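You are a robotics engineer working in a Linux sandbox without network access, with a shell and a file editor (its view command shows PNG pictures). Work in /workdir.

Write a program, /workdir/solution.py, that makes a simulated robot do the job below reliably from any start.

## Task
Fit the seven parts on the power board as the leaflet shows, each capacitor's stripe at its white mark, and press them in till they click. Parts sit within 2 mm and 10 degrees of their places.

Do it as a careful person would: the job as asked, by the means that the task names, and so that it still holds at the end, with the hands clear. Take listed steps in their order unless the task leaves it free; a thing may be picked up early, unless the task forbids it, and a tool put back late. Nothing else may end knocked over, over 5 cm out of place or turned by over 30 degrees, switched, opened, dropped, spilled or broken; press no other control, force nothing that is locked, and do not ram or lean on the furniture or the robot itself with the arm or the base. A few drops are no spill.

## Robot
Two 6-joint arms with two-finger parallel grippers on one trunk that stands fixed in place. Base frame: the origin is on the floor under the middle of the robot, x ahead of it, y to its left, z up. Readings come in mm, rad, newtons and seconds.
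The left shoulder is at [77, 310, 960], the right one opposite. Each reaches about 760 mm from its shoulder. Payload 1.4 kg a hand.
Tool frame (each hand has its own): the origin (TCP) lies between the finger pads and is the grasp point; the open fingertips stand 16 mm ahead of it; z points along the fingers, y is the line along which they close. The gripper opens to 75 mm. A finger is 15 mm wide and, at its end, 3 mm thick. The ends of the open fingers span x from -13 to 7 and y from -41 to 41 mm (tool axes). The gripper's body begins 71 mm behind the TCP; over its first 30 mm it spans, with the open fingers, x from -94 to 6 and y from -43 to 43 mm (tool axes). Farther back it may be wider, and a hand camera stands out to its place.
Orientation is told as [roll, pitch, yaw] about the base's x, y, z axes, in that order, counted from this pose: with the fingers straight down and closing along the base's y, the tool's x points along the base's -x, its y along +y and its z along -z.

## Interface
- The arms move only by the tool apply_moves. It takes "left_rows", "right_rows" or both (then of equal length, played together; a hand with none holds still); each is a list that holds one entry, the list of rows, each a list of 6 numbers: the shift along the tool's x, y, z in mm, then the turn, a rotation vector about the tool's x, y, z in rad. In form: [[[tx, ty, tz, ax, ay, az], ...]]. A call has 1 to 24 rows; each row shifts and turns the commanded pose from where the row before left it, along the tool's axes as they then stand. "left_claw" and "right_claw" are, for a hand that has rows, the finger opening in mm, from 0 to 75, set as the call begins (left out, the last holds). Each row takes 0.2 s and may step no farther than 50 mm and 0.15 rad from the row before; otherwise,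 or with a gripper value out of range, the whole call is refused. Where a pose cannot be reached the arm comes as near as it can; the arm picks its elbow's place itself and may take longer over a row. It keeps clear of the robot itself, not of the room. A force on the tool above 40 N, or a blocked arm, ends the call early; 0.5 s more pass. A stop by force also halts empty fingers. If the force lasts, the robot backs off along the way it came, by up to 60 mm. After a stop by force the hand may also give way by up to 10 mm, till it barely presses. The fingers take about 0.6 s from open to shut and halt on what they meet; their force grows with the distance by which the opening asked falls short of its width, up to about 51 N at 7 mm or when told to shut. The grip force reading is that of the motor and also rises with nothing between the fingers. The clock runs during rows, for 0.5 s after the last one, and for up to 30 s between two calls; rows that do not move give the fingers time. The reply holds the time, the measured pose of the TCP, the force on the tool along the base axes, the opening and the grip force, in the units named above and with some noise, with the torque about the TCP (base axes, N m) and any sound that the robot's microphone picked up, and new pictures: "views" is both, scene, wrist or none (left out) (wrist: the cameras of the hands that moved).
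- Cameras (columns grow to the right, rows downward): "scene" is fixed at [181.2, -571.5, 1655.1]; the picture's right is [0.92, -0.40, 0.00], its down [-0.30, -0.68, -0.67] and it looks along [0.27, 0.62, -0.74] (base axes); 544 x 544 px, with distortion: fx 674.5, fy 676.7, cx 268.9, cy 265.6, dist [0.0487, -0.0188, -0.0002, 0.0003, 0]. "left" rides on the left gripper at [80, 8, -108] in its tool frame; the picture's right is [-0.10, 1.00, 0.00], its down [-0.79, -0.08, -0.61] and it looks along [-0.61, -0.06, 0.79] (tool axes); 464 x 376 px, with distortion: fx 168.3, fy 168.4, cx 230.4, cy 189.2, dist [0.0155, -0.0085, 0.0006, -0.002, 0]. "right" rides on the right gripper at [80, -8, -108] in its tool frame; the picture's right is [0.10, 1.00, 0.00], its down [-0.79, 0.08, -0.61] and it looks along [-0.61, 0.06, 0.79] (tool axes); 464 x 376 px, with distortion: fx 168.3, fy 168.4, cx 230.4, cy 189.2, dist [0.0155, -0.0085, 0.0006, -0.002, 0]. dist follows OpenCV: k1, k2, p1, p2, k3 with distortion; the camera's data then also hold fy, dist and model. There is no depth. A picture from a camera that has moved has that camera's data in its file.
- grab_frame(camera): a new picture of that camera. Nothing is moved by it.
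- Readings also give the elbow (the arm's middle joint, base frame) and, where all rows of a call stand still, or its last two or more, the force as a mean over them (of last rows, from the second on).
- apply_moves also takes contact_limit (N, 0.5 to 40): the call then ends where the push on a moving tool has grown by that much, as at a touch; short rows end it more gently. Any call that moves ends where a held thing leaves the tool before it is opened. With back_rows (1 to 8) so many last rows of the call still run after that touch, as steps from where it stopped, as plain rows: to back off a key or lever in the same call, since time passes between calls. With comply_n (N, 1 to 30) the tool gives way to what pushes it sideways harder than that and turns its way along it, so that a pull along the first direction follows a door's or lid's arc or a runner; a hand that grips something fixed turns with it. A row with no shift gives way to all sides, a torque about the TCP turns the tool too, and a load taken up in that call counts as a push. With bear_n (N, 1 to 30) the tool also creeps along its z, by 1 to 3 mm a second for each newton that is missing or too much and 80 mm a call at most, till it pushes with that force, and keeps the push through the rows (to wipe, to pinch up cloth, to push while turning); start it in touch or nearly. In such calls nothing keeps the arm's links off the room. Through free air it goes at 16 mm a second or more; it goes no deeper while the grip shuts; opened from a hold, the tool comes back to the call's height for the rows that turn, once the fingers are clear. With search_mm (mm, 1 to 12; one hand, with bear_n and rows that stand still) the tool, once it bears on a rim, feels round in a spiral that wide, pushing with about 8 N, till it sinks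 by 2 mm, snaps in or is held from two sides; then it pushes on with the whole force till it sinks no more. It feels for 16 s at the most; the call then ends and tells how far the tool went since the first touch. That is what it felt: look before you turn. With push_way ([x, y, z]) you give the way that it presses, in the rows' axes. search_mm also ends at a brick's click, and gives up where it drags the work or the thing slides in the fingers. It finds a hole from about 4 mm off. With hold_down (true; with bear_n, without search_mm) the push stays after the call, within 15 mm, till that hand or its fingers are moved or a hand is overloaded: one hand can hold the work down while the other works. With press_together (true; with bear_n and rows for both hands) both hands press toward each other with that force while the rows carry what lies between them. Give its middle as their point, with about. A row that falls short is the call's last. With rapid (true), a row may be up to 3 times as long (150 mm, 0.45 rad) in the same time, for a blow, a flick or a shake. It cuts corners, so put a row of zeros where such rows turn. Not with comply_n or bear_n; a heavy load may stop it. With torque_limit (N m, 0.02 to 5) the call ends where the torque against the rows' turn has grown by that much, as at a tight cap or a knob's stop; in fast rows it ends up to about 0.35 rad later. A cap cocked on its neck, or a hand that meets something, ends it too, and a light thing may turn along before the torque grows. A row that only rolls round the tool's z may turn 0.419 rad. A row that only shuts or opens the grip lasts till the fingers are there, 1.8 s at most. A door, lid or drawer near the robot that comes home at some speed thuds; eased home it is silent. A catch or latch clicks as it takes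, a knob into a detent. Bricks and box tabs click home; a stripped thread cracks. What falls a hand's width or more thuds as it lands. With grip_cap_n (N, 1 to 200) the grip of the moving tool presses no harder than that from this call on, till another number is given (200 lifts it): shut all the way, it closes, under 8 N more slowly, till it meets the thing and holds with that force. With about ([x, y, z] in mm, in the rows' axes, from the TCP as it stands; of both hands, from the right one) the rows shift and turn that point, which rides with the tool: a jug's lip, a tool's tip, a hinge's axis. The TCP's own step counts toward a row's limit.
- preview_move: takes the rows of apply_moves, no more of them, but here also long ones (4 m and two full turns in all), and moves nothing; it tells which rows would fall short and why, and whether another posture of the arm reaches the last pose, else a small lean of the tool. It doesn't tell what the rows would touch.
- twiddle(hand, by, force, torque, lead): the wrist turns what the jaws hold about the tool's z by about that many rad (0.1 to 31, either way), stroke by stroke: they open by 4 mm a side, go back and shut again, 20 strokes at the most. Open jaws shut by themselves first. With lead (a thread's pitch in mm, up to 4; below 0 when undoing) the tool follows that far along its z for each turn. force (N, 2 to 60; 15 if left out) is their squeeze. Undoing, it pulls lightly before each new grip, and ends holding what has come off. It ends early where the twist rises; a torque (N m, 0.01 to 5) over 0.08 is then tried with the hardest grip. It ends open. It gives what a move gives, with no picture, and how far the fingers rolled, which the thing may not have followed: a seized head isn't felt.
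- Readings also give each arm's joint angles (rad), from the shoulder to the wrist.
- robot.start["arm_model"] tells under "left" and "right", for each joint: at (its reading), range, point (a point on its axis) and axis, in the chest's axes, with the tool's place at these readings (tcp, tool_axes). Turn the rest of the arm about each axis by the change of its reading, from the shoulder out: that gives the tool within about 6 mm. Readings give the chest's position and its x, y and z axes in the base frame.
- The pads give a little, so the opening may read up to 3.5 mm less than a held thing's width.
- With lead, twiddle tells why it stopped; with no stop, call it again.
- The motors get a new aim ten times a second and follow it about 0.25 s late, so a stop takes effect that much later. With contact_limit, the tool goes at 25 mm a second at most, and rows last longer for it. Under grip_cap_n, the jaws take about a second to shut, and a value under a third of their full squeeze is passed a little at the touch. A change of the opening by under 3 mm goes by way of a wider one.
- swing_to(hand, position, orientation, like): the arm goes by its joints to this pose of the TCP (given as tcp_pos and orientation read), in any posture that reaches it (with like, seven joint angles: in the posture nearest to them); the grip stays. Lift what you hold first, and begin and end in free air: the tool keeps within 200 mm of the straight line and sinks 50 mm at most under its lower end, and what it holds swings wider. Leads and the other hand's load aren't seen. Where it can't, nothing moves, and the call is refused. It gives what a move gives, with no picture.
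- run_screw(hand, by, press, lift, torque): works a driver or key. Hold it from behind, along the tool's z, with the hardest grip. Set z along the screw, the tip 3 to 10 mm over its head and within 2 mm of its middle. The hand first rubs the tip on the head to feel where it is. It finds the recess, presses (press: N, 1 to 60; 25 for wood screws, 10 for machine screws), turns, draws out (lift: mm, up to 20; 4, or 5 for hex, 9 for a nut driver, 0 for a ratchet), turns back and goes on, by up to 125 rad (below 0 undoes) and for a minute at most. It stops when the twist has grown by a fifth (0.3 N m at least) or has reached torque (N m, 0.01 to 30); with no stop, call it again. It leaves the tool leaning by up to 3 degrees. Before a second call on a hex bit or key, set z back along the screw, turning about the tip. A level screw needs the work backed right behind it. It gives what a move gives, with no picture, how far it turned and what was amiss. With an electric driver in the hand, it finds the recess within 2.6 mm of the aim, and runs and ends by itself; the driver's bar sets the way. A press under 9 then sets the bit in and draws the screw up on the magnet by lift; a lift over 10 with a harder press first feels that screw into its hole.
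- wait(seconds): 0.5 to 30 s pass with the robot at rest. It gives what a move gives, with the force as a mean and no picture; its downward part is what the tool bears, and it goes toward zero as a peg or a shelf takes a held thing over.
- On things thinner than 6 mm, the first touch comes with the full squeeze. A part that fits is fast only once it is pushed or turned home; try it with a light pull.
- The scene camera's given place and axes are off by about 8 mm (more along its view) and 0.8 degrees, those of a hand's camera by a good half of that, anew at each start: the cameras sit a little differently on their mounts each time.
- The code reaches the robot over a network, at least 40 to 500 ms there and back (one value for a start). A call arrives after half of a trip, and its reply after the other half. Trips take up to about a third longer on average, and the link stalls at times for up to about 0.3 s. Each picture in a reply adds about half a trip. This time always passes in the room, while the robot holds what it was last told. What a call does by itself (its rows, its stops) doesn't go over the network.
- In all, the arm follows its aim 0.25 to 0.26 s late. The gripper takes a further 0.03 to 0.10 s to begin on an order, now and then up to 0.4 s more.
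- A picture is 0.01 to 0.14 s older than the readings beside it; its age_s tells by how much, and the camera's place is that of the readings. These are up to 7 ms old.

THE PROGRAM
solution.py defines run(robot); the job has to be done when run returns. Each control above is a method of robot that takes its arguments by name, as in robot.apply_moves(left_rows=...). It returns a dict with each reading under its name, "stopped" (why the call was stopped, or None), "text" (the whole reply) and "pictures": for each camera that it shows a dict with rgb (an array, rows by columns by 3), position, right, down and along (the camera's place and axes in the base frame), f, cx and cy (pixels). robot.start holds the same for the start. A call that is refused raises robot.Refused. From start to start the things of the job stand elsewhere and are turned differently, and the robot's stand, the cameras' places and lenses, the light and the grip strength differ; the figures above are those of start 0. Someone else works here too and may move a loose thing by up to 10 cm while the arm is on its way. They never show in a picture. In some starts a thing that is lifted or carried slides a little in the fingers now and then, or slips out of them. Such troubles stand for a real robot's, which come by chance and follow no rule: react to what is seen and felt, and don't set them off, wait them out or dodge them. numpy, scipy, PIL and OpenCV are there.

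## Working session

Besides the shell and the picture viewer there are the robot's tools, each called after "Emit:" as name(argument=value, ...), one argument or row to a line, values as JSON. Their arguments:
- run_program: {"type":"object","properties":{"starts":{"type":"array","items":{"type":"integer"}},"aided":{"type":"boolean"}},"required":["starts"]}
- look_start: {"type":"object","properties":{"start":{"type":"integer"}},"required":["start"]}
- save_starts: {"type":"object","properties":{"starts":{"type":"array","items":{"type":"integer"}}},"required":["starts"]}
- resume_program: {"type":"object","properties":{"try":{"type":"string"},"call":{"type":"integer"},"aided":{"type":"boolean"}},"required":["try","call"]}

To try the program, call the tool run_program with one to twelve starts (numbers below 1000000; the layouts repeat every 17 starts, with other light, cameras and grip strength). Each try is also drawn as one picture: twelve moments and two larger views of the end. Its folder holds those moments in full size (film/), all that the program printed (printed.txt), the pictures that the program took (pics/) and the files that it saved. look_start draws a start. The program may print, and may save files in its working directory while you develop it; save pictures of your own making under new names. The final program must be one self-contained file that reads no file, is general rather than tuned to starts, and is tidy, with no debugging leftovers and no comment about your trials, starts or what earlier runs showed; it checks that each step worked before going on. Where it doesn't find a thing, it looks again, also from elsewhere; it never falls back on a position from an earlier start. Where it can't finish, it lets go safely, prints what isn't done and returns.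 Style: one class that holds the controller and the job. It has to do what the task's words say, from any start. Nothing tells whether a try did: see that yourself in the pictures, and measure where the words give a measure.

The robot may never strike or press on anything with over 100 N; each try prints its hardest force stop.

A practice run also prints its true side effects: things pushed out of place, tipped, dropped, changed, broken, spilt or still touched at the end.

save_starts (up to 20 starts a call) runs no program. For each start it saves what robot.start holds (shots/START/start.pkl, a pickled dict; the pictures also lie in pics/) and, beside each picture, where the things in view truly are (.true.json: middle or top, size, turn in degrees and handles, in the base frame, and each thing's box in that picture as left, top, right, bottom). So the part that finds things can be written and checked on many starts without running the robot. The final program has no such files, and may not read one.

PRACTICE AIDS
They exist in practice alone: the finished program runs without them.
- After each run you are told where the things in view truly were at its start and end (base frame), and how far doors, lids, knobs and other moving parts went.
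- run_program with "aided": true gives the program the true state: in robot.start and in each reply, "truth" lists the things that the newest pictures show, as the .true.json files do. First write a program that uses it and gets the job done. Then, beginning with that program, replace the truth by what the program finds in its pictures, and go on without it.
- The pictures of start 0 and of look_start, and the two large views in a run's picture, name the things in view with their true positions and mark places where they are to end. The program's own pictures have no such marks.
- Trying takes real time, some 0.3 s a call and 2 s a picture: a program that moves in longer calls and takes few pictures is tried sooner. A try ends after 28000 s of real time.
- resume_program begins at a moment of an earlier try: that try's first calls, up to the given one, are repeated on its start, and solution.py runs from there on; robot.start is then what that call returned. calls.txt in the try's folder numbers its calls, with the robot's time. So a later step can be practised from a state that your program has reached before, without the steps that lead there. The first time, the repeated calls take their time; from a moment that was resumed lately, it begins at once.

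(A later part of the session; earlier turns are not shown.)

```bash
cd /workdir/runs/023_start2007; cat printed.txt; ls pics | wc -l; ls pics | head -400 | tr '\n' ' '; head -c 1500 calls.txt; wc -l calls.txt; cat /workdir/dev/mont.py
```

```text
Setback: the small capacitor lies otherwise than it seemed.
Setback: the small capacitor's stripe isn't to be seen.
Setback: the small capacitor's stripe isn't to be seen.
Setback: the small capacitor's stripe isn't to be seen.
Setback: the small capacitor's stripe isn't to be seen.
Setback: the small capacitor's stripe isn't to be seen.
Setback: the small capacitor's stripe isn't to be seen.
Setback: the small capacitor's stripe isn't to be seen.
Setback: the small capacitor's stripe isn't to be seen.
Setback: the small capacitor's stripe isn't to be seen.
Setback: the small capacitor's stripe isn't to be seen.
Setback: the small capacitor's stripe isn't to be seen.
Setback: the small capacitor's stripe isn't to be seen.
Setback: the small capacitor slipped out of the right hand.
Setback: no hand gets at the small capacitor.
Setback: the small capacitor's stripe isn't to be seen.
All seven parts sit in the board.
466
000_left.json 000_left.png 000_right.json 000_right.png 000_scene.json 000_scene.png 001_left.json 001_left.png 001_right.json 001_right.png 004_left.json 004_left.png 005_left.json 005_left.png 007_left.json 007_left.png 010_left.json 010_left.png 011_left.json 011_left.png 012_left.json 012_left.png 014_left.json 014_left.png 015_left.json 015_left.png 018_right.json 018_right.png 020_right.json 020_right.png 022_right.json 022_right.png 023_right.json 023_right.png 025_right.json 025_right.png 026_right.json 026_right.png 028_right.json 028_right.png 029_right.json 029_right.png 033_left.json 033_left.png 034_left.json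 034_left.png 036_left.json 036_left.png 040_left.json 040_left.png 043_left.json 043_left.png 046_right.json 046_right.png 047_right.json 047_right.png 049_right.json 049_right.png 052_right.json 052_right.png 053_right.json 053_right.png 054_right.json 054_right.png 056_right.json 056_right.png 059_right.json 059_right.png 060_right.json 060_right.png 063_right.json 063_right.png 070_right.json 070_right.png 076_right.json 076_right.png 083_right.json 083_right.png 089_left.json 089_left.png 092_left.json 092_left.png 099_left.json 099_left.png 101_right.json 101_right.png 103_left.json 103_left.png 104_right.json 104_right.png 108_right.json 108_right.png 116_right.json 116_right.png 118_left.json 118_left.png 122_right.json 122_right.png 124_right.json 124_right.png 129_right.json 129_right.png 133_right.json 133_right.png 138_right.json 138_right.png 140_left.json 140_left.png 143_right.json 143_right.png 146_right.json 146_right.png 151_right.json 151_right.png 153_right.json 153_right.png 156_right.json 156_right.png 158_right.json 158_right.png 162_right.json 162_right.png 167_right.json 167_right.png 170_left.json 170_left.png 174_right.json 174_right.png 175_left.json 175_left.png 178_right.json 178_right.png 179_left.json 179_left.png 181_right.json 181_right.png 182_left.json 182_left.png 185_right.json 185_right.png 186_left.json 186_left.png 188_right.json 188_right.png 189_left.json 189_left.png 191_right.json 191_right.png 193_left.json 193_left.png 195_right.json 195_right.png 196_left.json 196_left.png 198_right.json 198_right.png 199_left.json 199_left.png 202_right.json 202_right.png 203_left.json 203_left.png 205_right.json 205_right.png 206_left.json 206_left.png 209_right.json 209_right.png 210_left.json 210_left.png 212_right.json 212_right.png 213_left.json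 213_left.png 215_right.json 215_right.png 216_left.json 216_left.png 219_right.json 219_right.png 220_left.json 220_left.png 222_right.json 222_right.png 223_left.json 223_left.png 225_right.json 225_right.png 227_left.json 227_left.png 229_right.json 229_right.png 230_left.json 230_left.png 232_right.json 232_right.png 233_left.json 233_left.png 236_right.json 236_right.png 237_left.json 237_left.png 239_right.json 239_right.png 240_left.json 240_left.png 242_right.json 242_right.png 243_left.json 243_left.png 246_right.json 246_right.png 247_left.json 247_left.png 249_right.json 249_right.png 250_left.json 250_left.png 252_right.json 252_right.png 253_left.json 253_left.png 255_right.json 255_right.png 257_left.json 257_left.png 259_right.json 259_right.png 260_left.json 260_left.png 262_right.json 262_right.png 263_left.json 263_left.png 265_right.json 265_right.png 266_left.json 266_left.png 269_right.json 269_right.png 270_left.json 270_left.png 272_right.json 272_right.png 273_left.json 273_left.png 275_right.json 275_right.png 276_left.json 276_left.png 279_right.json 279_right.png 280_left.json 280_left.png 282_right.json 282_right.png 283_left.json 283_left.png 285_right.json 285_right.png 286_left.json 286_left.png 288_right.json 288_right.png 289_left.json 289_left.png 292_right.json 292_right.png 293_left.json 293_left.png 295_right.json 295_right.png 296_left.json 296_left.png 298_right.json 298_right.png 299_left.json 299_left.png 301_right.json 301_right.png 302_left.json 302_left.png 305_right.json 305_right.png 306_left.json 306_left.png 308_right.json 308_right.png 309_left.json 309_left.png 311_right.json 311_right.png 312_left.json 312_left.png 314_right.json 314_right.png 315_left.json 315_left.png 318_right.json 318_right.png 319_left.json 319_left.png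 321_right.json 321_right.png 322_left.json 322_left.png 324_right.json 324_right.png 325_left.json 325_left.png 327_right.json 327_right.png 328_left.json 328_left.png 337_left.json 337_left.png 340_left.json 340_left.png 349_left.json 349_left.png 353_left.json 353_left.png 359_left.json 359_left.png 362_left.json 362_left.png 368_left.json 368_left.png 373_left.json 373_left.png 379_right.json 379_right.png 381_right.json 381_right.png 387_right.json 387_right.png 388_left.json 388_left.png 391_right.json 391_right.png 394_right.json 394_right.png 399_right.json 399_right.png 401_right.json 401_right.png 404_right.json 404_right.png 407_right.json 407_right.png 412_right.json 412_right.png 417_left.json 417_left.png 419_left.json 419_left.png 421_left.json 421_left.png 423_left.json 423_left.png 425_right.json 425_right.png 428_right.json 428_right.png 430_right.json 430_right.png 431_right.json 431_right.png 432_right.json 432_right.png 433_right.json 433_right.png 434_right.json 434_right.png 436_right.json 436_right.png 437_right.json 437_right.png 438_right.json 438_right.png 440_right.json 440_right.png 441_right.json 441_right.png 444_right.json 444_right.png 445_right.json 445_right.png 447_right.json 447_right.png 448_right.json 448_right.png 449_right.json 449_right.png 450_right.json 450_right.png 452_right.json 452_right.png 454_left.json 454_left.png 1 4.5 s apply_moves
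2 8.4 s apply_moves
3 10.6 s apply_moves
4 14.9 s apply_moves
5 18.5 s apply_moves
6 24.4 s apply_moves
7 26.0 s apply_moves
8 29.3 s apply_moves
9 34.3 s apply_moves
10 37.6 s apply_moves
11 40.2 s apply_moves
12 44.1 s apply_moves
13 48.0 s apply_moves
14 53.3 s apply_moves
15 57.3 s apply_moves
16 60.2 s apply_moves
17 63.3 s apply_moves
18 66.8 s apply_moves
19 69.7 s apply_moves
20 72.6 s apply_moves
21 78.9 s apply_moves
22 82.2 s apply_moves
23 87.5 s apply_moves
24 93.0 s apply_moves
25 98.9 s apply_moves
26 100.0 s apply_moves
27 106.0 s apply_moves
28 108.6 s apply_moves
29 112.6 s apply_moves
30 115.2 s apply_moves
31 120.4 s apply_moves
32 123.9 s apply_moves
33 129.8 s apply_moves
34 130.9 s apply_moves
35 135.6 s apply_moves
36 137.3 s apply_moves
37 139.3 s apply_moves
38 145.4 s apply_moves
39 147.4 s apply_moves
40 169.7 s apply_moves
41 171.6 s apply_moves
42 171.7 s grab_frame
43 173.6 s apply_moves
44 176.3 s apply_moves
45 177.8 s apply_moves
46 180.3 s apply_moves
47 182.6 s apply_moves
48 184.1 s apply_moves
49 187.4 s apply_moves
50 190.5 s apply_moves
51 193.6 s apply_moves
52 196.7 s apply_moves
53 196.8 s grab_frame
54 197.9 s apply_moves
55 199.3 s apply_moves
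56 202.9 s apply_moves
57 206.2 s apply_moves
58 209.2 s apply_moves
59 209.4 s grab_frame
60 210.6 s apply_moves
61 211.6 s apply_moves
62 213.1 s apply_moves
63 215.0 s apply_moves
64 219.3 s apply_moves
65 221.5 s apply_moves
66 223.4 s apply_moves
67 223.5 s grab_frame482 calls.txt
import sys,cv2,numpy as np
def mont(ims,cols,scale=1,labels=None,interp=cv2.INTER_CUBIC):
    ims=[cv2.resize(i,None,fx=scale,fy=scale,interpolation=interp) if scale!=1 else i.copy() for i in ims]
    H=max(i.shape[0] for i in ims);W=max(i.shape[1] for i in ims)
    rows=(len(ims)+cols-1)//cols
    M=np.zeros((rows*H,cols*W,3),np.uint8)
    for k,i in enumerate(ims):
        if i.ndim==2:i=cv2.cvtColor(i,cv2.COLOR_GRAY2BGR)
        if labels: cv2.putText(i,str(labels[k]),(3,14),0,0.45,(0,255,255),1,cv2.LINE_AA)
        M[k//cols*H:k//cols*H+i.shape[0],k%cols*W:k%cols*W+i.shape[1]]=i
    return M
if __name__=='__main__':
    out,cols,scale=sys.argv[1],int(sys.argv[2]),float(sys.argv[3])
    fs=sys.argv[4:]
    cv2.imwrite(out,mont([cv2.imread(f) for f in fs],cols,scale,[f.split('/')[-1][:-4] for f in fs]))
```

```bash
cd /workdir/runs/023_start2007/pics; python3 /workdir/dev/mont.py /tmp/m.png 4 1 174_right.png 175_left.png 179_left.png 182_left.png 186_left.png 189_left.png 193_left.png 196_left.png 199_left.png 203_left.png 325_left.png 327_right.png
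```

```text
(no output)
```

View /tmp/m.png

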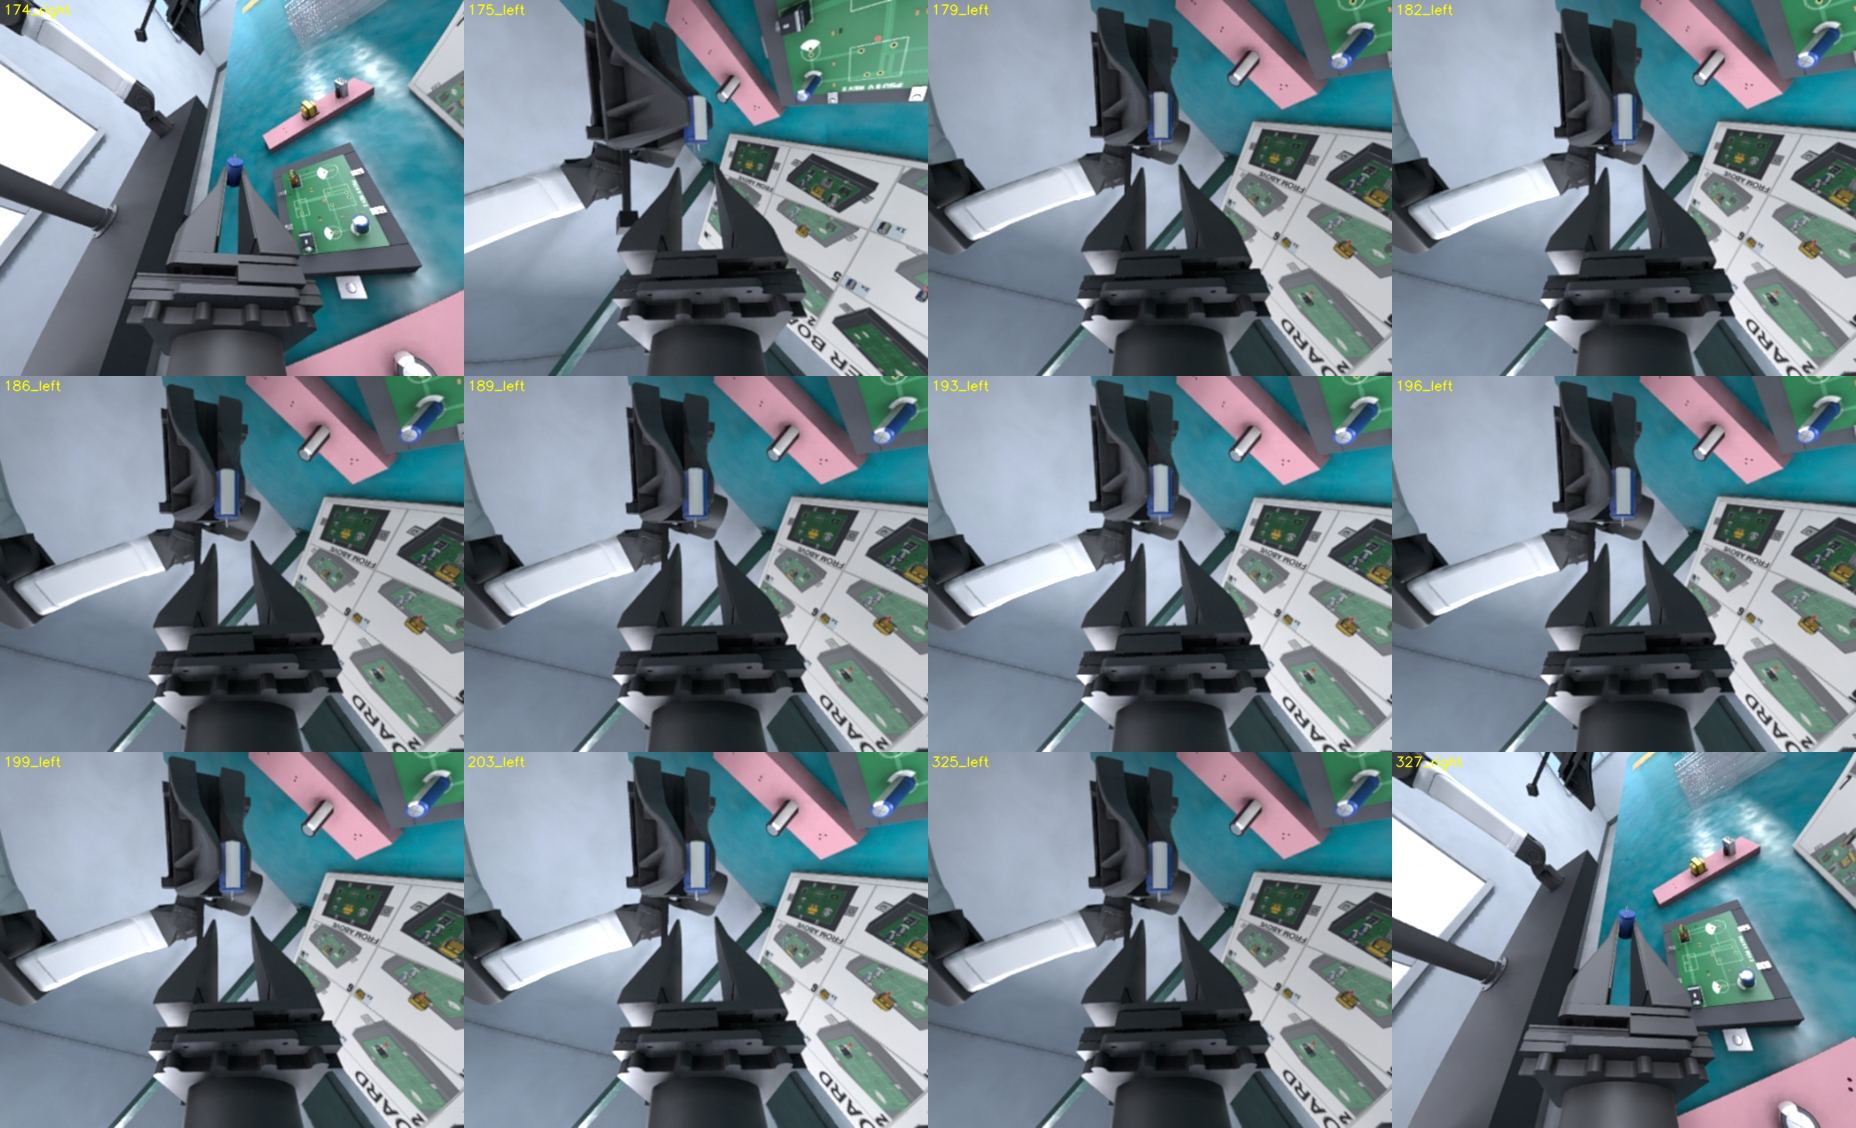

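```bash
cd /workdir; grep -h "inspect.*capacitor" runs/022_start1803/printed.txt | cut -c1-260 | head -30; echo; cat dev/dbg.py; grep -n "def viewpoint" -A42 src/6*.py; ls runs/022_start1803 | head -80
```

```text
import os, pickle, time, threading, sys, json
np.set_printoptions(precision=2, suppress=True, linewidth=220)
def watchdog(seconds):
    t=threading.Timer(seconds,lambda: os._exit(3)); t.daemon=True; t.start()
def _log(self,*a):
    if not hasattr(self,'_out'): self._out=open('out.txt','w')
    print('%.0f'%self.reply['clock'],*[('%.2f'%x if isinstance(x,(float,np.floating)) else x) for x in a],file=self._out,flush=True)
BoardFitter.log=_log
def deg6(t): return np.asarray(t)*[1,1,1,1/DEG,1/DEG,1/DEG]
def _keep(self,what,*a):
    import copy
    def slim(x):
        if isinstance(x,list): return [slim(y) for y in x]
        if isinstance(x,Record) and hasattr(x,'lens'): x=copy.copy(x);x.lens=None
        return x
    with open('keep.pkl','ab') as o: pickle.dump((what,self.reply['clock'],dict(self.unknowns),self.board,*map(slim,a)),o)
BoardFitter.keep=_keep
def extra(f): return [l for l in f.reply['text'].split('\n') if not l.startswith(('left_','right_','chest','clock','right joints','left joints'))] or ''
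LIMIT=2600
def _versus(self,kind,frame):
    """where the truth is against this pose: shift of the centre, yaw and tilt"""
    r=vars(self.robot).get('robot') if isinstance(self.robot,(Record,)) or type(self.robot).__name__=='Tape' else None; exact=r.exact if type(r).__name__=='Fake' else None
    if exact:
        return min((deg6(apart(kind,frame,p@pose(rot_z(s)))) for k,p in exact() if k is kind for s in (0,math.pi)[:1+kind.half_turn]),key=lambda d:norm(d[:3])+norm(d[3:])/20)
    T=[t for t in self.reply.get('truth') or [] if t['name']==kind.name]
    c=carry(frame,(0,0,(kind.height-5)/2))
    if not T: return ''
    t=min(T,key=lambda t:norm(c-t['centre']))
    return 'vs %s yaw %.0f/%.0f tilt %.0f/%.0f'%(np.round(c-t['centre'],1),np.degrees(np.arctan2(frame[1,0],frame[0,0])),t['yaw'],np.degrees(np.arccos(np.clip(frame[2,2],-1,1))),t['tilt'])
def _safe(self,*a):
    try: return _versus(self,*a)
    except Exception as e: return 'versus? %r'%e
BoardFitter.versus=_safe
src/60_plan.py:139:    def viewpoint(self, hand, target, cost, distances, elevations, reach=10.0, margin=15.0):
src/60_plan.py-140-        """Motor angles for a free view of target. cost rates the camera's place; None if there is no view."""
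src/60_plan.py-141-        other, options = self.stance(OTHER[hand]), []
src/60_plan.py-142-        turns = np.array(list(itertools.product((22, 34, 12), (0, -25, 25), (0, -45, 45, -90, 90))))
src/60_plan.py-143-        penalties = abs(turns - (22, 0, 0)) @ (1 / 100, 1 / 150, 1 / 400)
src/60_plan.py-144-        ahead = inv(aimed_camera(np.zeros(3), 0, 0, 0, 37.6, 0, 0))
src/60_plan.py-145-        turns = np.array([ahead @ aimed_camera(np.zeros(3), 0, 0, 0, *angles) for angles in turns])
src/60_plan.py-146-        for way in itertools.product(distances, elevations, range(-150, 151, 15)):
src/60_plan.py-147-            aim = aimed_camera(target, *way, 37.6, 0, 0)
src/60_plan.py-148-            rating = cost(aim[:3, 3])
src/60_plan.py-149-            if rating is not None and self.sight_gap(aim[:3, 3], target, [other], reach) > 2:
src/60_plan.py-150-                tools = aim @ turns @ pose(None, -self.eye(hand)[:3, 3])
src/60_plan.py-151-                q = self.rough_joints(hand, tools)
src/60_plan.py-152-                totals = rating + penalties + 0.08 * abs(q - self.joints[hand]).max(1)
src/60_plan.py-153-                usable = (leeway(q) > 0.05) & (tools[:, 2, 3] > TABLE_Z + TIP_Z + margin)
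src/60_plan.py-154-                options += zip(totals[usable], tools[usable])
src/60_plan.py-155-        options.sort(key=lambda option: option[0])
src/60_plan.py-156-        opening, shut_off = round(self.claw_width(hand)), list(self.shunned[hand])
src/60_plan.py-157-        for first in range(0, len(options), 100):
src/60_plan.py-158-            tools = np.array([tool for _, tool in options[first:first + 100]])
src/60_plan.py-159-            fingers = carry(other.back @ tools, finger_points(opening)[::3])
src/60_plan.py-160-            tools = tools[hand_distance(fingers, other.hand, other.opening).min(1) > margin]
src/60_plan.py-161-            for tool in tools[self.hand_gaps(hand, tools, opening) > margin] if len(tools) else ():
src/60_plan.py-162-                q = self.joints_for(hand, tool)
src/60_plan.py-163-                stance = None if q is None else self.stance(hand, q)
src/60_plan.py-164-                if (stance and self.arms_gap(stance, other) > margin and self.room_gap(stance) > margin
src/60_plan.py-165-                        and self.sight_gap((tool @ self.eye(hand))[:3, 3], target, [stance], 0) > 6
src/60_plan.py-166-                        and len(shut_off) < len(self.shunned[hand]) + 4 and all(abs(q - old).max() > 0.3 for old in shut_off)):
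src/60_plan.py-167-                    if self.route(hand, q):
src/60_plan.py-168-                        return q
src/60_plan.py-169-                    shut_off.append(q)
src/60_plan.py-170-        return None
src/60_plan.py-171-
calls.txt
film
film.png
keep.pkl
out.txt
pics
printed.txt
solution.py
tape.pkl
```

```bash
cd /workdir; cat src/75_insert.py; grep -n "def view\b" -A22 src/*.py; grep -n "def look" -A25 src/*.py | head -70
```

```text
    # ------------------------------------------------------------ setting a part into the board

    def hidden_on_board(self, view):
        held = self.held[view.hand]
        return self.hidden_in(view, (), self.seated() + [(held.part.kind, self.tool(view.hand) @ held.grip)])

    def aim_at(self, hand, seat):
        """Holds the part just over its seat and looks. Gives the seat's pose as this hand's camera has it."""
        held = self.held[hand]
        self.straight(hand, shift(z=17) @ self.board @ seat @ inv(held.grip), views="wrist")
        view = self.look(hand)
        seen = self.sight_board(view, hidden=self.hidden_on_board(view))
        self.check_grip(hand, view)
        return (self.camera(view) @ inv(view.on_board) if seen else self.board) @ seat

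    def check_stand(self, view, aim):
        """Tells, from a view of pins that stand beside their holes, by how much the arm missed its aim on the board."""
        held = self.held[view.hand]
        seen = self.match_print(view, hidden=self.hidden_on_board(view))
        board = self.eye(view.hand) @ (inv(seen.on_board) if seen else inv(self.camera(view)) @ self.board)
        miss = (inv(board @ aim) @ held.grip)[:3, 3]
        before = held.grip  #DBG
        if miss[2] > PIN_LENGTH / 2:
            self.check_grip(view.hand, view, board)
        self.log("stand", held.part.kind.name, "before", deg6(twist_of(inv(board @ aim) @ before)), "after", deg6(twist_of(inv(board @ aim) @ held.grip)), bool(seen))  #DBG
        self.keep("stand", view.hand, [view], before, held.grip, held.part.kind.name, board @ aim)  #DBG
        return miss * (1, 1, 0)

    def rubbing(self, hand, seat):
        """Commands that lower the pins onto the board, rub them to and fro along a star and, with the last two, press."""
        held = self.held[hand]
        tips = held.part.kind.tips
        wiggle = min(0.45 / norm(tips - tips.mean(0), axis=1).max(), (1 if held.part.kind is SMALL_CAP else 3) * DEG)
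        star = STAR @ rot_z(self.chance.uniform(0, 2 * math.pi))
        rows = [(z * UP, 0, np.zeros(3)) for z in np.linspace(12, 3, 6)]
        rows += [(2.5 * way + 3 * UP, wiggle * math.sin(1.37 * k), 0.45 * way - 1.5 * UP)
                 for k, way in enumerate(star, 1 - len(star))]
        rows += [(np.zeros(3), 0, -push * UP) for push in (3.5, 5)]
        play = self.unknowns[hand][12:18]
        aims, commands, side = [self.joints[hand] + play * self.slack[hand]], [], np.zeros(6)
        for place, yaw, force in rows:
            aims.append(self.joints_near(hand, seat @ pose(rot_z(yaw), place) @ inv(held.grip)) + play * self.slack[hand])
            side = np.clip(side + (aims[-1] - aims[-2]) / 0.001, -1, 1)
            commands.append(self.pushing(hand, aims[-1], seat[:3, 3], seat[:3, :3] @ force) + (DEAD_BAND - play) * side)
        return commands

    def press(self, hand, point, forces):
        """Presses down at a point with these forces in turn, from where the arm stands."""
        q = self.joints[hand]
        self.drive({hand: [self.pushing(hand, q, point, -force * UP) for force in forces]}, 0)

    def feel_in(self, hand, seat):
        """Rubs till the pins drop into their holes and the part clicks, and presses. Gives the view from before the pressing."""
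        commands, snaps = self.rubbing(hand, seat), self.snaps
        for stretch in np.array_split(commands[:-2], 4):
            if self.snaps == snaps:
                self.drive({hand: stretch}, 0)
        view = self.look(hand)
        self.log("  rubbed", deg6(twist_of(inv(seat) @ self.tool(hand) @ self.held[hand].grip)), self.force(hand), "snap" * (self.snaps - snaps))  #DBG
        self.drive({hand: commands[-2:]}, 0)
        if self.snaps == snaps and (self.tool(hand) @ self.held[hand].grip)[2, 3] < seat[2, 3] + 0.3:
            self.press(hand, seat[:3, 3], (8, 11, 14))
        self.log("  pressed", deg6(twist_of(inv(seat) @ self.tool(hand) @ self.held[hand].grip)), self.force(hand), "snap" * (self.snaps - snaps))  #DBG
        return view

    def insert(self, hand, seat):
        held = self.held[hand]
        part = held.part
        self.travel(hand, self.joints_near(hand, shift(z=HOVER) @ self.board @ seat @ inv(held.grip)))
        try:
            frame, lag, snaps = self.aim_at(hand, seat), np.zeros(3), self.snaps
            for count in range(6):
                x, y, spin = max(count - 1, 0) * self.chance.normal(0, (0.25, 0.25, 0.6 * DEG))
                aside = pose(rot_z(spin), (x, y, 0))
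                self.log("CYCLE", part.kind.name, count, aside[:3, 3], lag)  #DBG
                view = self.feel_in(hand, frame @ aside @ pose(None, -lag))
                if self.snaps > snaps:
                    self.press(hand, frame[:3, 3], (4, 2.5))
                    return self.let_go(hand, seat)
                lag = np.clip(lag + 0.6 * self.check_stand(view, seat @ aside), -6, 6)
            held.doubt, part.ways = 1.0, [Record(turn=turned, cost=0.0) for turned in [np.eye(4)] + part.kind.twins]
            self.shunned[hand].append(self.joints[hand])
            raise Mishap(f"the {part.kind.name} doesn't go into its holes")
        except Mishap:
            self.lift(hand)
            raise

    def let_go(self, hand, seat):
        """Opens the fingers so that they are as far from the seated part as from its neighbours, and leaves it."""
        held, tool = self.held[hand], shift(z=-3) @ self.tool(hand)
        part, self.held[hand] = held.part, None
        neighbours = np.vstack([carry(inv(tool) @ frame, kind.points) for kind, frame in self.seated()] + [100 * UP])
        room = max(range(6, 19, 2), key=lambda room: min(finger_distance(neighbours, held.width + room).min(), room / 2 + 1))
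        part.pose, part.seated = self.board @ seat, True
        self.set_claw(hand, held.width + room)
        self.log("released", self.opening(hand), room, self.snaps, self.pops)  #DBG
        self.lift(hand)

    def press_home(self, part, force):
        """Presses on a seated part's top with the shut fingers."""
        top = np.r_[part.kind.tips.mean(0)[:2] * 0.5, part.kind.height]
        pokes = np.array([(tool_pose(top, yaw * DEG, pitch * DEG) @ shift(z=-TIP_Z), 0, 100, top)
                          for yaw in range(0, 360, 20) for pitch in (0, 15, 30)], GRASP)
        costs = {hand: self.grasp_costs(hand, part.pose, pokes, 0, HOVER * UP, part) for hand in SIDE}
        hand = min(SIDE, key=lambda hand: costs[hand].min())
        if costs[hand].min() == np.inf:
            raise Mishap(f"no hand gets at the {part.kind.name}'s top")
        target = part.pose @ pokes["tool"][costs[hand].argmin()]
        self.claw[hand] = 0.0
        self.travel(hand, self.joints_near(hand, shift(z=30) @ target))
        try:
            lead = self.approach(hand, shift(z=9) @ target, 16 * UP)
            way = self.against_friction(hand, [self.joints_near(hand, shift(z=z) @ target) for z in (6, 3, 0)], lead)
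            self.drive({hand: way + [self.pushing(hand, way[-1], target[:3, 3], -k / 3 * force * UP) for k in (1, 2, 3)]})
            self.press(hand, target[:3, 3], (4, 1.5, 0))
            self.log("PRESSED HOME", part.kind.name, hand, self.snaps - self.pops, twist_of(inv(target) @ self.tool(hand))[:3], self.force(hand))  #DBG
            self.shunned[hand].append(way[-1])
        finally:
            self.lift(hand)

    def loose(self):
        """How many of the seated parts have popped out again."""
        return max(len(self.seated()) + self.pops - self.snaps, 0)

    def secure(self, last, force):
        """Presses the seated parts home, from the last one touched outwards, till all that popped out have clicked again."""
        suspects, pops = [], None
        for _ in range(14):
            if self.pops != pops:
                suspects = [part for part in self.parts if part.seated]
                suspects.sort(key=lambda part: math.dist(part.place, last.place))
            if not (self.loose() and suspects):
                break
            last, pops = suspects.pop(0), self.pops
            self.attempt(self.press_home, last, force)

src/50_rig.py:193:    def view(self, hand, picture):
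src/50_rig.py-194-        rgb = picture["rgb"]
src/50_rig.py-195-        self.white[hand] = white_of(rgb, self.white[hand])
src/50_rig.py-196-        return Record(hand=hand, rgb=rgb, lens=self.lens[hand], q=self.joints[hand], slack=self.slack[hand],
src/50_rig.py-197-                      opening=self.opening(hand), on_board=None, white=self.white[hand], offset=np.zeros(3),
src/50_rig.py-198-                      other=inv(self.tool(hand)) @ self.tool(OTHER[hand]), other_opening=self.opening(OTHER[hand]))
src/50_rig.py-199-
src/50_rig.py-200-    def look(self, hand):
src/50_rig.py-201-        picture = self.reply.get("pictures", {}).pop(hand, None)
src/50_rig.py-202-        if picture is None:
src/50_rig.py-203-            picture = self.robot.grab_frame(camera=hand)["pictures"][hand]
src/50_rig.py-204-        return self.view(hand, picture)
src/50_rig.py-205-
src/50_rig.py-206-    def eye(self, hand):
src/50_rig.py-207-        """The camera's true pose on the tool."""
src/50_rig.py-208-        return self.mount[hand] @ twist(self.unknowns[hand][24:])
src/50_rig.py-209-
src/50_rig.py-210-    def camera(self, view):
src/50_rig.py-211-        """The camera's pose as the calibrated arm tells it."""
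src/50_rig.py-212-        return true_pose(view.hand, self.unknowns[view.hand], view.q, view.slack) @ self.eye(view.hand)
src/50_rig.py-213-
src/50_rig.py-214-    def match_print(self, view, search=0, hidden=None):
src/50_rig.py-215-        """Finds the board's print in a view. Gives the camera's pose over it, with its spread; None if it isn't seen."""
src/50_rig.py:200:    def look(self, hand):
src/50_rig.py-201-        picture = self.reply.get("pictures", {}).pop(hand, None)
src/50_rig.py-202-        if picture is None:
src/50_rig.py-203-            picture = self.robot.grab_frame(camera=hand)["pictures"][hand]
src/50_rig.py-204-        return self.view(hand, picture)
src/50_rig.py-205-
src/50_rig.py-206-    def eye(self, hand):
src/50_rig.py-207-        """The camera's true pose on the tool."""
src/50_rig.py-208-        return self.mount[hand] @ twist(self.unknowns[hand][24:])
src/50_rig.py-209-
src/50_rig.py-210-    def camera(self, view):
src/50_rig.py-211-        """The camera's pose as the calibrated arm tells it."""
src/50_rig.py-212-        return true_pose(view.hand, self.unknowns[view.hand], view.q, view.slack) @ self.eye(view.hand)
src/50_rig.py-213-
src/50_rig.py-214-    def match_print(self, view, search=0, hidden=None):
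src/50_rig.py-215-        """Finds the board's print in a view. Gives the camera's pose over it, with its spread; None if it isn't seen."""
src/50_rig.py-216-        red = view.rgb[:, :, 0].astype(np.float32) / 255
src/50_rig.py-217-        dark = (view.rgb[:, :, 1] < max(75, 0.26 * view.white[1])).astype(np.uint8)
src/50_rig.py-218-        dark = cv2.dilate(cv2.morphologyEx(dark, cv2.MORPH_OPEN, np.ones((5, 5))), np.ones((7, 7))) > 0
src/50_rig.py-219-        camera = inv(self.board) @ self.camera(view)
src/50_rig.py-220-        if search:
src/50_rig.py-221-            spans = np.arange(-(search // 15), search // 15 + 1)
src/50_rig.py-222-            camera = search_print(view.lens, camera, red, search, spans * 3 * DEG, np.clip(spans[::2], -1, 1) * 10)
src/50_rig.py-223-        found = align_print(view.lens, camera, trusting(1.5, 1.5, 1.5, 0.012, 0.012, 0.012) * (not search), red,
src/50_rig.py-224-                            dark if hidden is None else dark | hidden, (4, 2, 1.2, 0.7) if search else (2.5, 1.2, 0.7))
src/50_rig.py-225-        self.log("sight", view.hand, found and (found[2], twist_of(inv(self.camera(view)) @ self.board @ found[0])))  #DBG
--
src/65_survey.py:80:    def look_from(self, hand, q, views):
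src/65_survey.py-81-        self.travel(hand, q, views="wrist")
src/65_survey.py-82-        views.append(self.look(hand))
src/65_survey.py-83-
src/65_survey.py-84-    def find_board(self):
src/65_survey.py-85-        """Looks for the board with both hands, from several places if need be. Gives the views that show it."""
src/65_survey.py-86-        for back, aside, yaw in ((280, 140, 15), (250, 200, 40), (250, 230, -10)):
src/65_survey.py-87-            ways = {hand: joint_line(hand, self.joints[hand], self.camera_at(hand, (back, aside * side, 1040), -yaw * side, 18))
src/65_survey.py-88-                    for hand, side in SIDE.items()}
src/65_survey.py-89-            self.drive({hand: self.against_friction(hand, way) for hand, way in ways.items()}, 2, views="wrist")
src/65_survey.py-90-            views = [self.look(hand) for hand in SIDE]
src/65_survey.py-91-            for view in views:
src/65_survey.py-92-                green = mean_seen(self.table_maps([view], board_share, [BOARD_Z])[0])
src/65_survey.py-93-                green *= (MAP_X < 660) & (abs(MAP_Y) < 260)[:, None]
src/65_survey.py-94-                for _ in range(3 if not self.sightings else 1):
src/65_survey.py-95-                    if not self.sightings:
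src/65_survey.py-96-                        spot = best_box(green.astype(np.float32), 130, 85, [0.0])[1][:3, 3]
src/65_survey.py-97-                        self.board = pose(rot_z(-90 * DEG), (spot[0], spot[1], BOARD_Z))
src/65_survey.py-98-                        green[norm(map_points() - spot, axis=2) < 70] = 0
src/65_survey.py-99-                    if self.sight_board(view, 30 if not self.sightings else 60):
src/65_survey.py-100-                        break
src/65_survey.py-101-            if self.sightings:
src/65_survey.py-102-                return views
src/65_survey.py-103-        raise Mishap("the board isn't to be seen")
src/65_survey.py-104-
src/65_survey.py-105-    def find_leaflet(self, views):
--
src/65_survey.py:347:    def look_at(self, hand, places, views, distances=(100, 120, 145, 170), spread=80 * DEG):
src/65_survey.py-348-        """Takes pictures till each place is seen from within these distances and from sides that far apart."""
src/65_survey.py-349-        for place in places:
src/65_survey.py-350-            for _ in range(3):
src/65_survey.py-351-                sides = [unit(way[:2]) for _, way, distance in self.views_of(place, views, 6) if distance < distances[-1] + 10]
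src/65_survey.py-352-                if any(a @ b < math.cos(spread) for a in sides for b in sides):
src/65_survey.py-353-                    break
src/65_survey.py-354-
src/65_survey.py-355-                def cost(eye, whim=self.chance.normal(0, 0.2, 3)):
src/65_survey.py-356-                    return (norm(eye - place) / 70 + max([abs(unit((eye - place)[:2]) @ side + 0.5) for side in sides] + [0])
src/65_survey.py-357-                            + 2 * (not self.in_plain_sight(place, eye)) + whim @ unit(eye - place))
src/65_survey.py-358-
src/65_survey.py-359-                q = self.viewpoint(hand, place, cost, distances, (40, 52, 64))
src/65_survey.py-360-                if q is None or any(view.hand == hand and abs(view.q - q).max() < 0.1 for view in views):
src/65_survey.py-361-                    break
src/65_survey.py-362-                self.attempt(self.look_from, hand, q, views)
```

```bash
cd /workdir; grep -h "inspect.*capacitor" runs/022_start1803/out.txt | cut -c1-260 | head -30; echo; python3 - <<'E'
import glob,re
import numpy as np
rows=[]
for f in sorted(glob.glob('runs/02[0-2]_*/out.txt'))+sorted(glob.glob('runs/01[7-9]_*/out.txt')):
    for l in open(f):
        m=re.match(r'(\d+) inspect (\w+) capacitor \[(.*?)\] sd \[(.*?)\] miss (\S+)',l)
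        if m:
            sd=np.array(m.group(4).split(),float); rows.append((f[5:18],m.group(1),m.group(2),np.linalg.norm(sd[3:]),float(m.group(5))))
for k in ('small','large'):
    s=np.array([r[3] for r in rows if r[2]==k]); print(k,len(s),np.percentile(s,[10,50,75,90,95,99]).round(1))
print([ (r[0],r[1],r[2],round(r[3],1)) for r in rows if r[3]>3.3])
E
ls dev
```

```text
359 inspect small capacitor [ 0.81  0.13 -0.1  27.57  0.52 -0.09] sd [0.62 0.24 0.88 3.27 1.59 0.49] miss 0.21 1321 [-583, -422, -482, -397, -246, -95, -168, -215, -164, -177] [0, 100, 160, 185] [-3.6   2.8  -0.98] vs [-6.7  2.1  0.3] yaw 108/110 tilt 82/82
377 inspect small capacitor [ 0.59 -0.49 -0.93 -9.12 -0.49  0.34] sd [0.59 0.24 0.89 1.86 0.94 0.56] miss 0.12 1342 [-1219, -985, -1057, -773, -835, -688, -743, -749, -850, -649] [0, 233] [-0.02 -1.23  1.23] vs [-4.2  1.5  0.9] yaw 18/20 tilt 139/139
389 inspect small capacitor [ 0.58 -0.01 -0.85 -4.75  0.28 -0.31] sd [0.61 0.23 0.89 4.05 1.4  0.46] miss 0.12 1434 [-1169, -864, -860, -625, -754, -687, -747, -651] [0] [ 0.2  -0.06  0.52] vs [-4.   0.5  1.1] yaw 12/20 tilt 140/139
401 inspect small capacitor [ 0.37 -0.06 -0.46 -0.75  0.87  0.12] sd [0.61 0.23 0.88 3.89 1.34 0.46] miss 0.13 1465 [-1208, -888, -708, -789, -716, -803, -984] [0] [ 0.16 -0.24  1.74] vs [-3.2  0.   1.8] yaw 11/20 tilt 140/140
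413 inspect small capacitor [ 0.23  0.02 -0.31  1.95 -0.29 -0.03] sd [0.61 0.24 0.89 3.72 1.36 0.48] miss 0.12 1411 [-1261, -959, -752, -832, -768, -845, -944] [0] [ 0.47 -0.17  0.72] vs [-3.2 -0.1  2.1] yaw 13/19 tilt 140/140
436 inspect small capacitor [ 0.13  0.64 -0.23  4.22 -2.91 -0.23] sd [0.72 0.3  0.91 1.7  0.7  0.43] miss 0.12 1354 [-1301, -852, -767, -770, -776, -801, -914] [0] [-0.97 -1.    0.97] vs [-8.3 -0.9  0.2] yaw 174/172 tilt 13/14
505 inspect small capacitor [-0.26 -0.52 -1.55  5.76  2.4   0.07] sd [0.57 0.2  0.84 2.13 1.07 0.51] miss 0.17 1610 [-1481, -1445, -1430, -1352, -1208, -1013, -1200, -1161, -1172, -1257] [0, 51, 223] [1.8  0.82 1.24] vs [-3.2  1.4  1.5] yaw -114/-113 tilt 93/9
519 inspect small capacitor [ 0.05  0.15  0.33  4.12 -1.85 -0.71] sd [0.54 0.22 0.92 1.48 1.   0.48] miss 0.17 1556 [-1337, -1077, -871, -880, -836, -982, -878, -903, -844] [0] [-0.13  0.51  0.42] vs [-5.8  2.2  2.2] yaw -22/-25 tilt 36/36
558 inspect small capacitor [ 0.42 -0.17  0.08  0.07  0.01  1.52] sd [0.48 0.17 0.74 0.47 0.48 0.89] miss 0.11 1576 [-1597, -1260, -754, -894, -910, -897, -599] [0] [ 0.69 -1.74  1.89] vs [-3.2  0.1  2.1] yaw -147/-149 tilt 61/61
633 inspect small capacitor [ 0.12 -0.14 -0.05  0.13  0.61  2.5 ] sd [0.47 0.22 0.65 0.19 0.97 1.72] miss 0.18 1601 [-2267, -1905, -1084, -1025, -1102, -1038, -1124] [0] [ 1.57 -0.37  0.26] vs [-4.1  1.6  1. ] yaw -171/-172 tilt 60/59
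753 inspect large capacitor [ 1.11  0.03 -1.64  0.17  0.7   0.11] sd [0.34 0.14 0.45 0.16 0.24 0.5 ] miss 0.08 4893 [-6272, -5844, -1594, -1534, -1560, -1543, -1402] [0] [0.61 0.22 1.57] vs [-2.7  2.1 -0.4] yaw -160/-161 tilt 45/44

small 226 [1.2 1.8 2.2 2.9 3.7 4.3]
large 72 [0.4 0.7 0.8 1.1 1.2 1.6]
[('021_start1787', '2177', 'small', np.float64(6.0)), ('021_start1791', '324', 'small', np.float64(3.9)), ('021_start1791', '489', 'small', np.float64(3.8)), ('021_start1791', '504', 'small', np.float64(4.1)), ('021_start1791', '570', 'small', np.float64(4.1)), ('021_start1797', '458', 'small', np.float64(3.5)), ('021_start1799', '480', 'small', np.float64(3.6)), ('022_start1803', '359', 'small', np.float64(3.7)), ('022_start1803', '389', 'small', np.float64(4.3)), ('022_start1803', '401', 'small', np.float64(4.1)), ('022_start1803', '413', 'small', np.float64(4.0)), ('022_start1807', '770', 'small', np.float64(3.6)), ('022_start1807', '802', 'small', np.float64(3.6)), ('022_start1818', '1068', 'small', np.float64(4.1)), ('022_start1818', '1198', 'small', np.float64(3.4)), ('022_start1818', '1213', 'small', np.float64(4.4)), ('017_start1752', '436', 'small', np.float64(3.5)), ('017_start1756', '688', 'small', np.float64(3.5)), ('017_start1763', '546', 'small', np.float64(3.9))]
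aimval.py
b8.pkl
b8b.pkl
base0.py
base1.py
bfit.py
build.py
cal7.pkl
camu.py
dbg.py
ed.py
ex.py
expo.py
fake.py
fake2.py
insstat.py
joints.py
lay.py
lib.py
modes.py
mont.py
namedet.py
names15.py
nameval.py
p1.py
p10.py
p2.py
p3.py
p4.py
p5.py
p6.py
p7.py
p8.py
p9.py
rec.py
res.py
sim.py
summ.py
t1.py
t10.py
t11.py
t12.py
t13.py
t14.py
t15.py
t16.py
t17.py
t18.py
t19.py
t2.py
t20.py
t21.py
t22.py
t23.py
t24.py
t25.py
t26.py
t27.py
t28.py
t29.py
t3.py
t30.py
t31.py
t32.py
t33.py
t34.py
t35.py
t36.py
t37.py
t38.py
t39.py
t4.py
t40.py
t41.py
t42.py
t43.py
t44.py
t45.py
t46.py
t47.py
t48.py
t5.py
t50.py
t6.py
t7.py
t8.py
t9.py
truth.json
```

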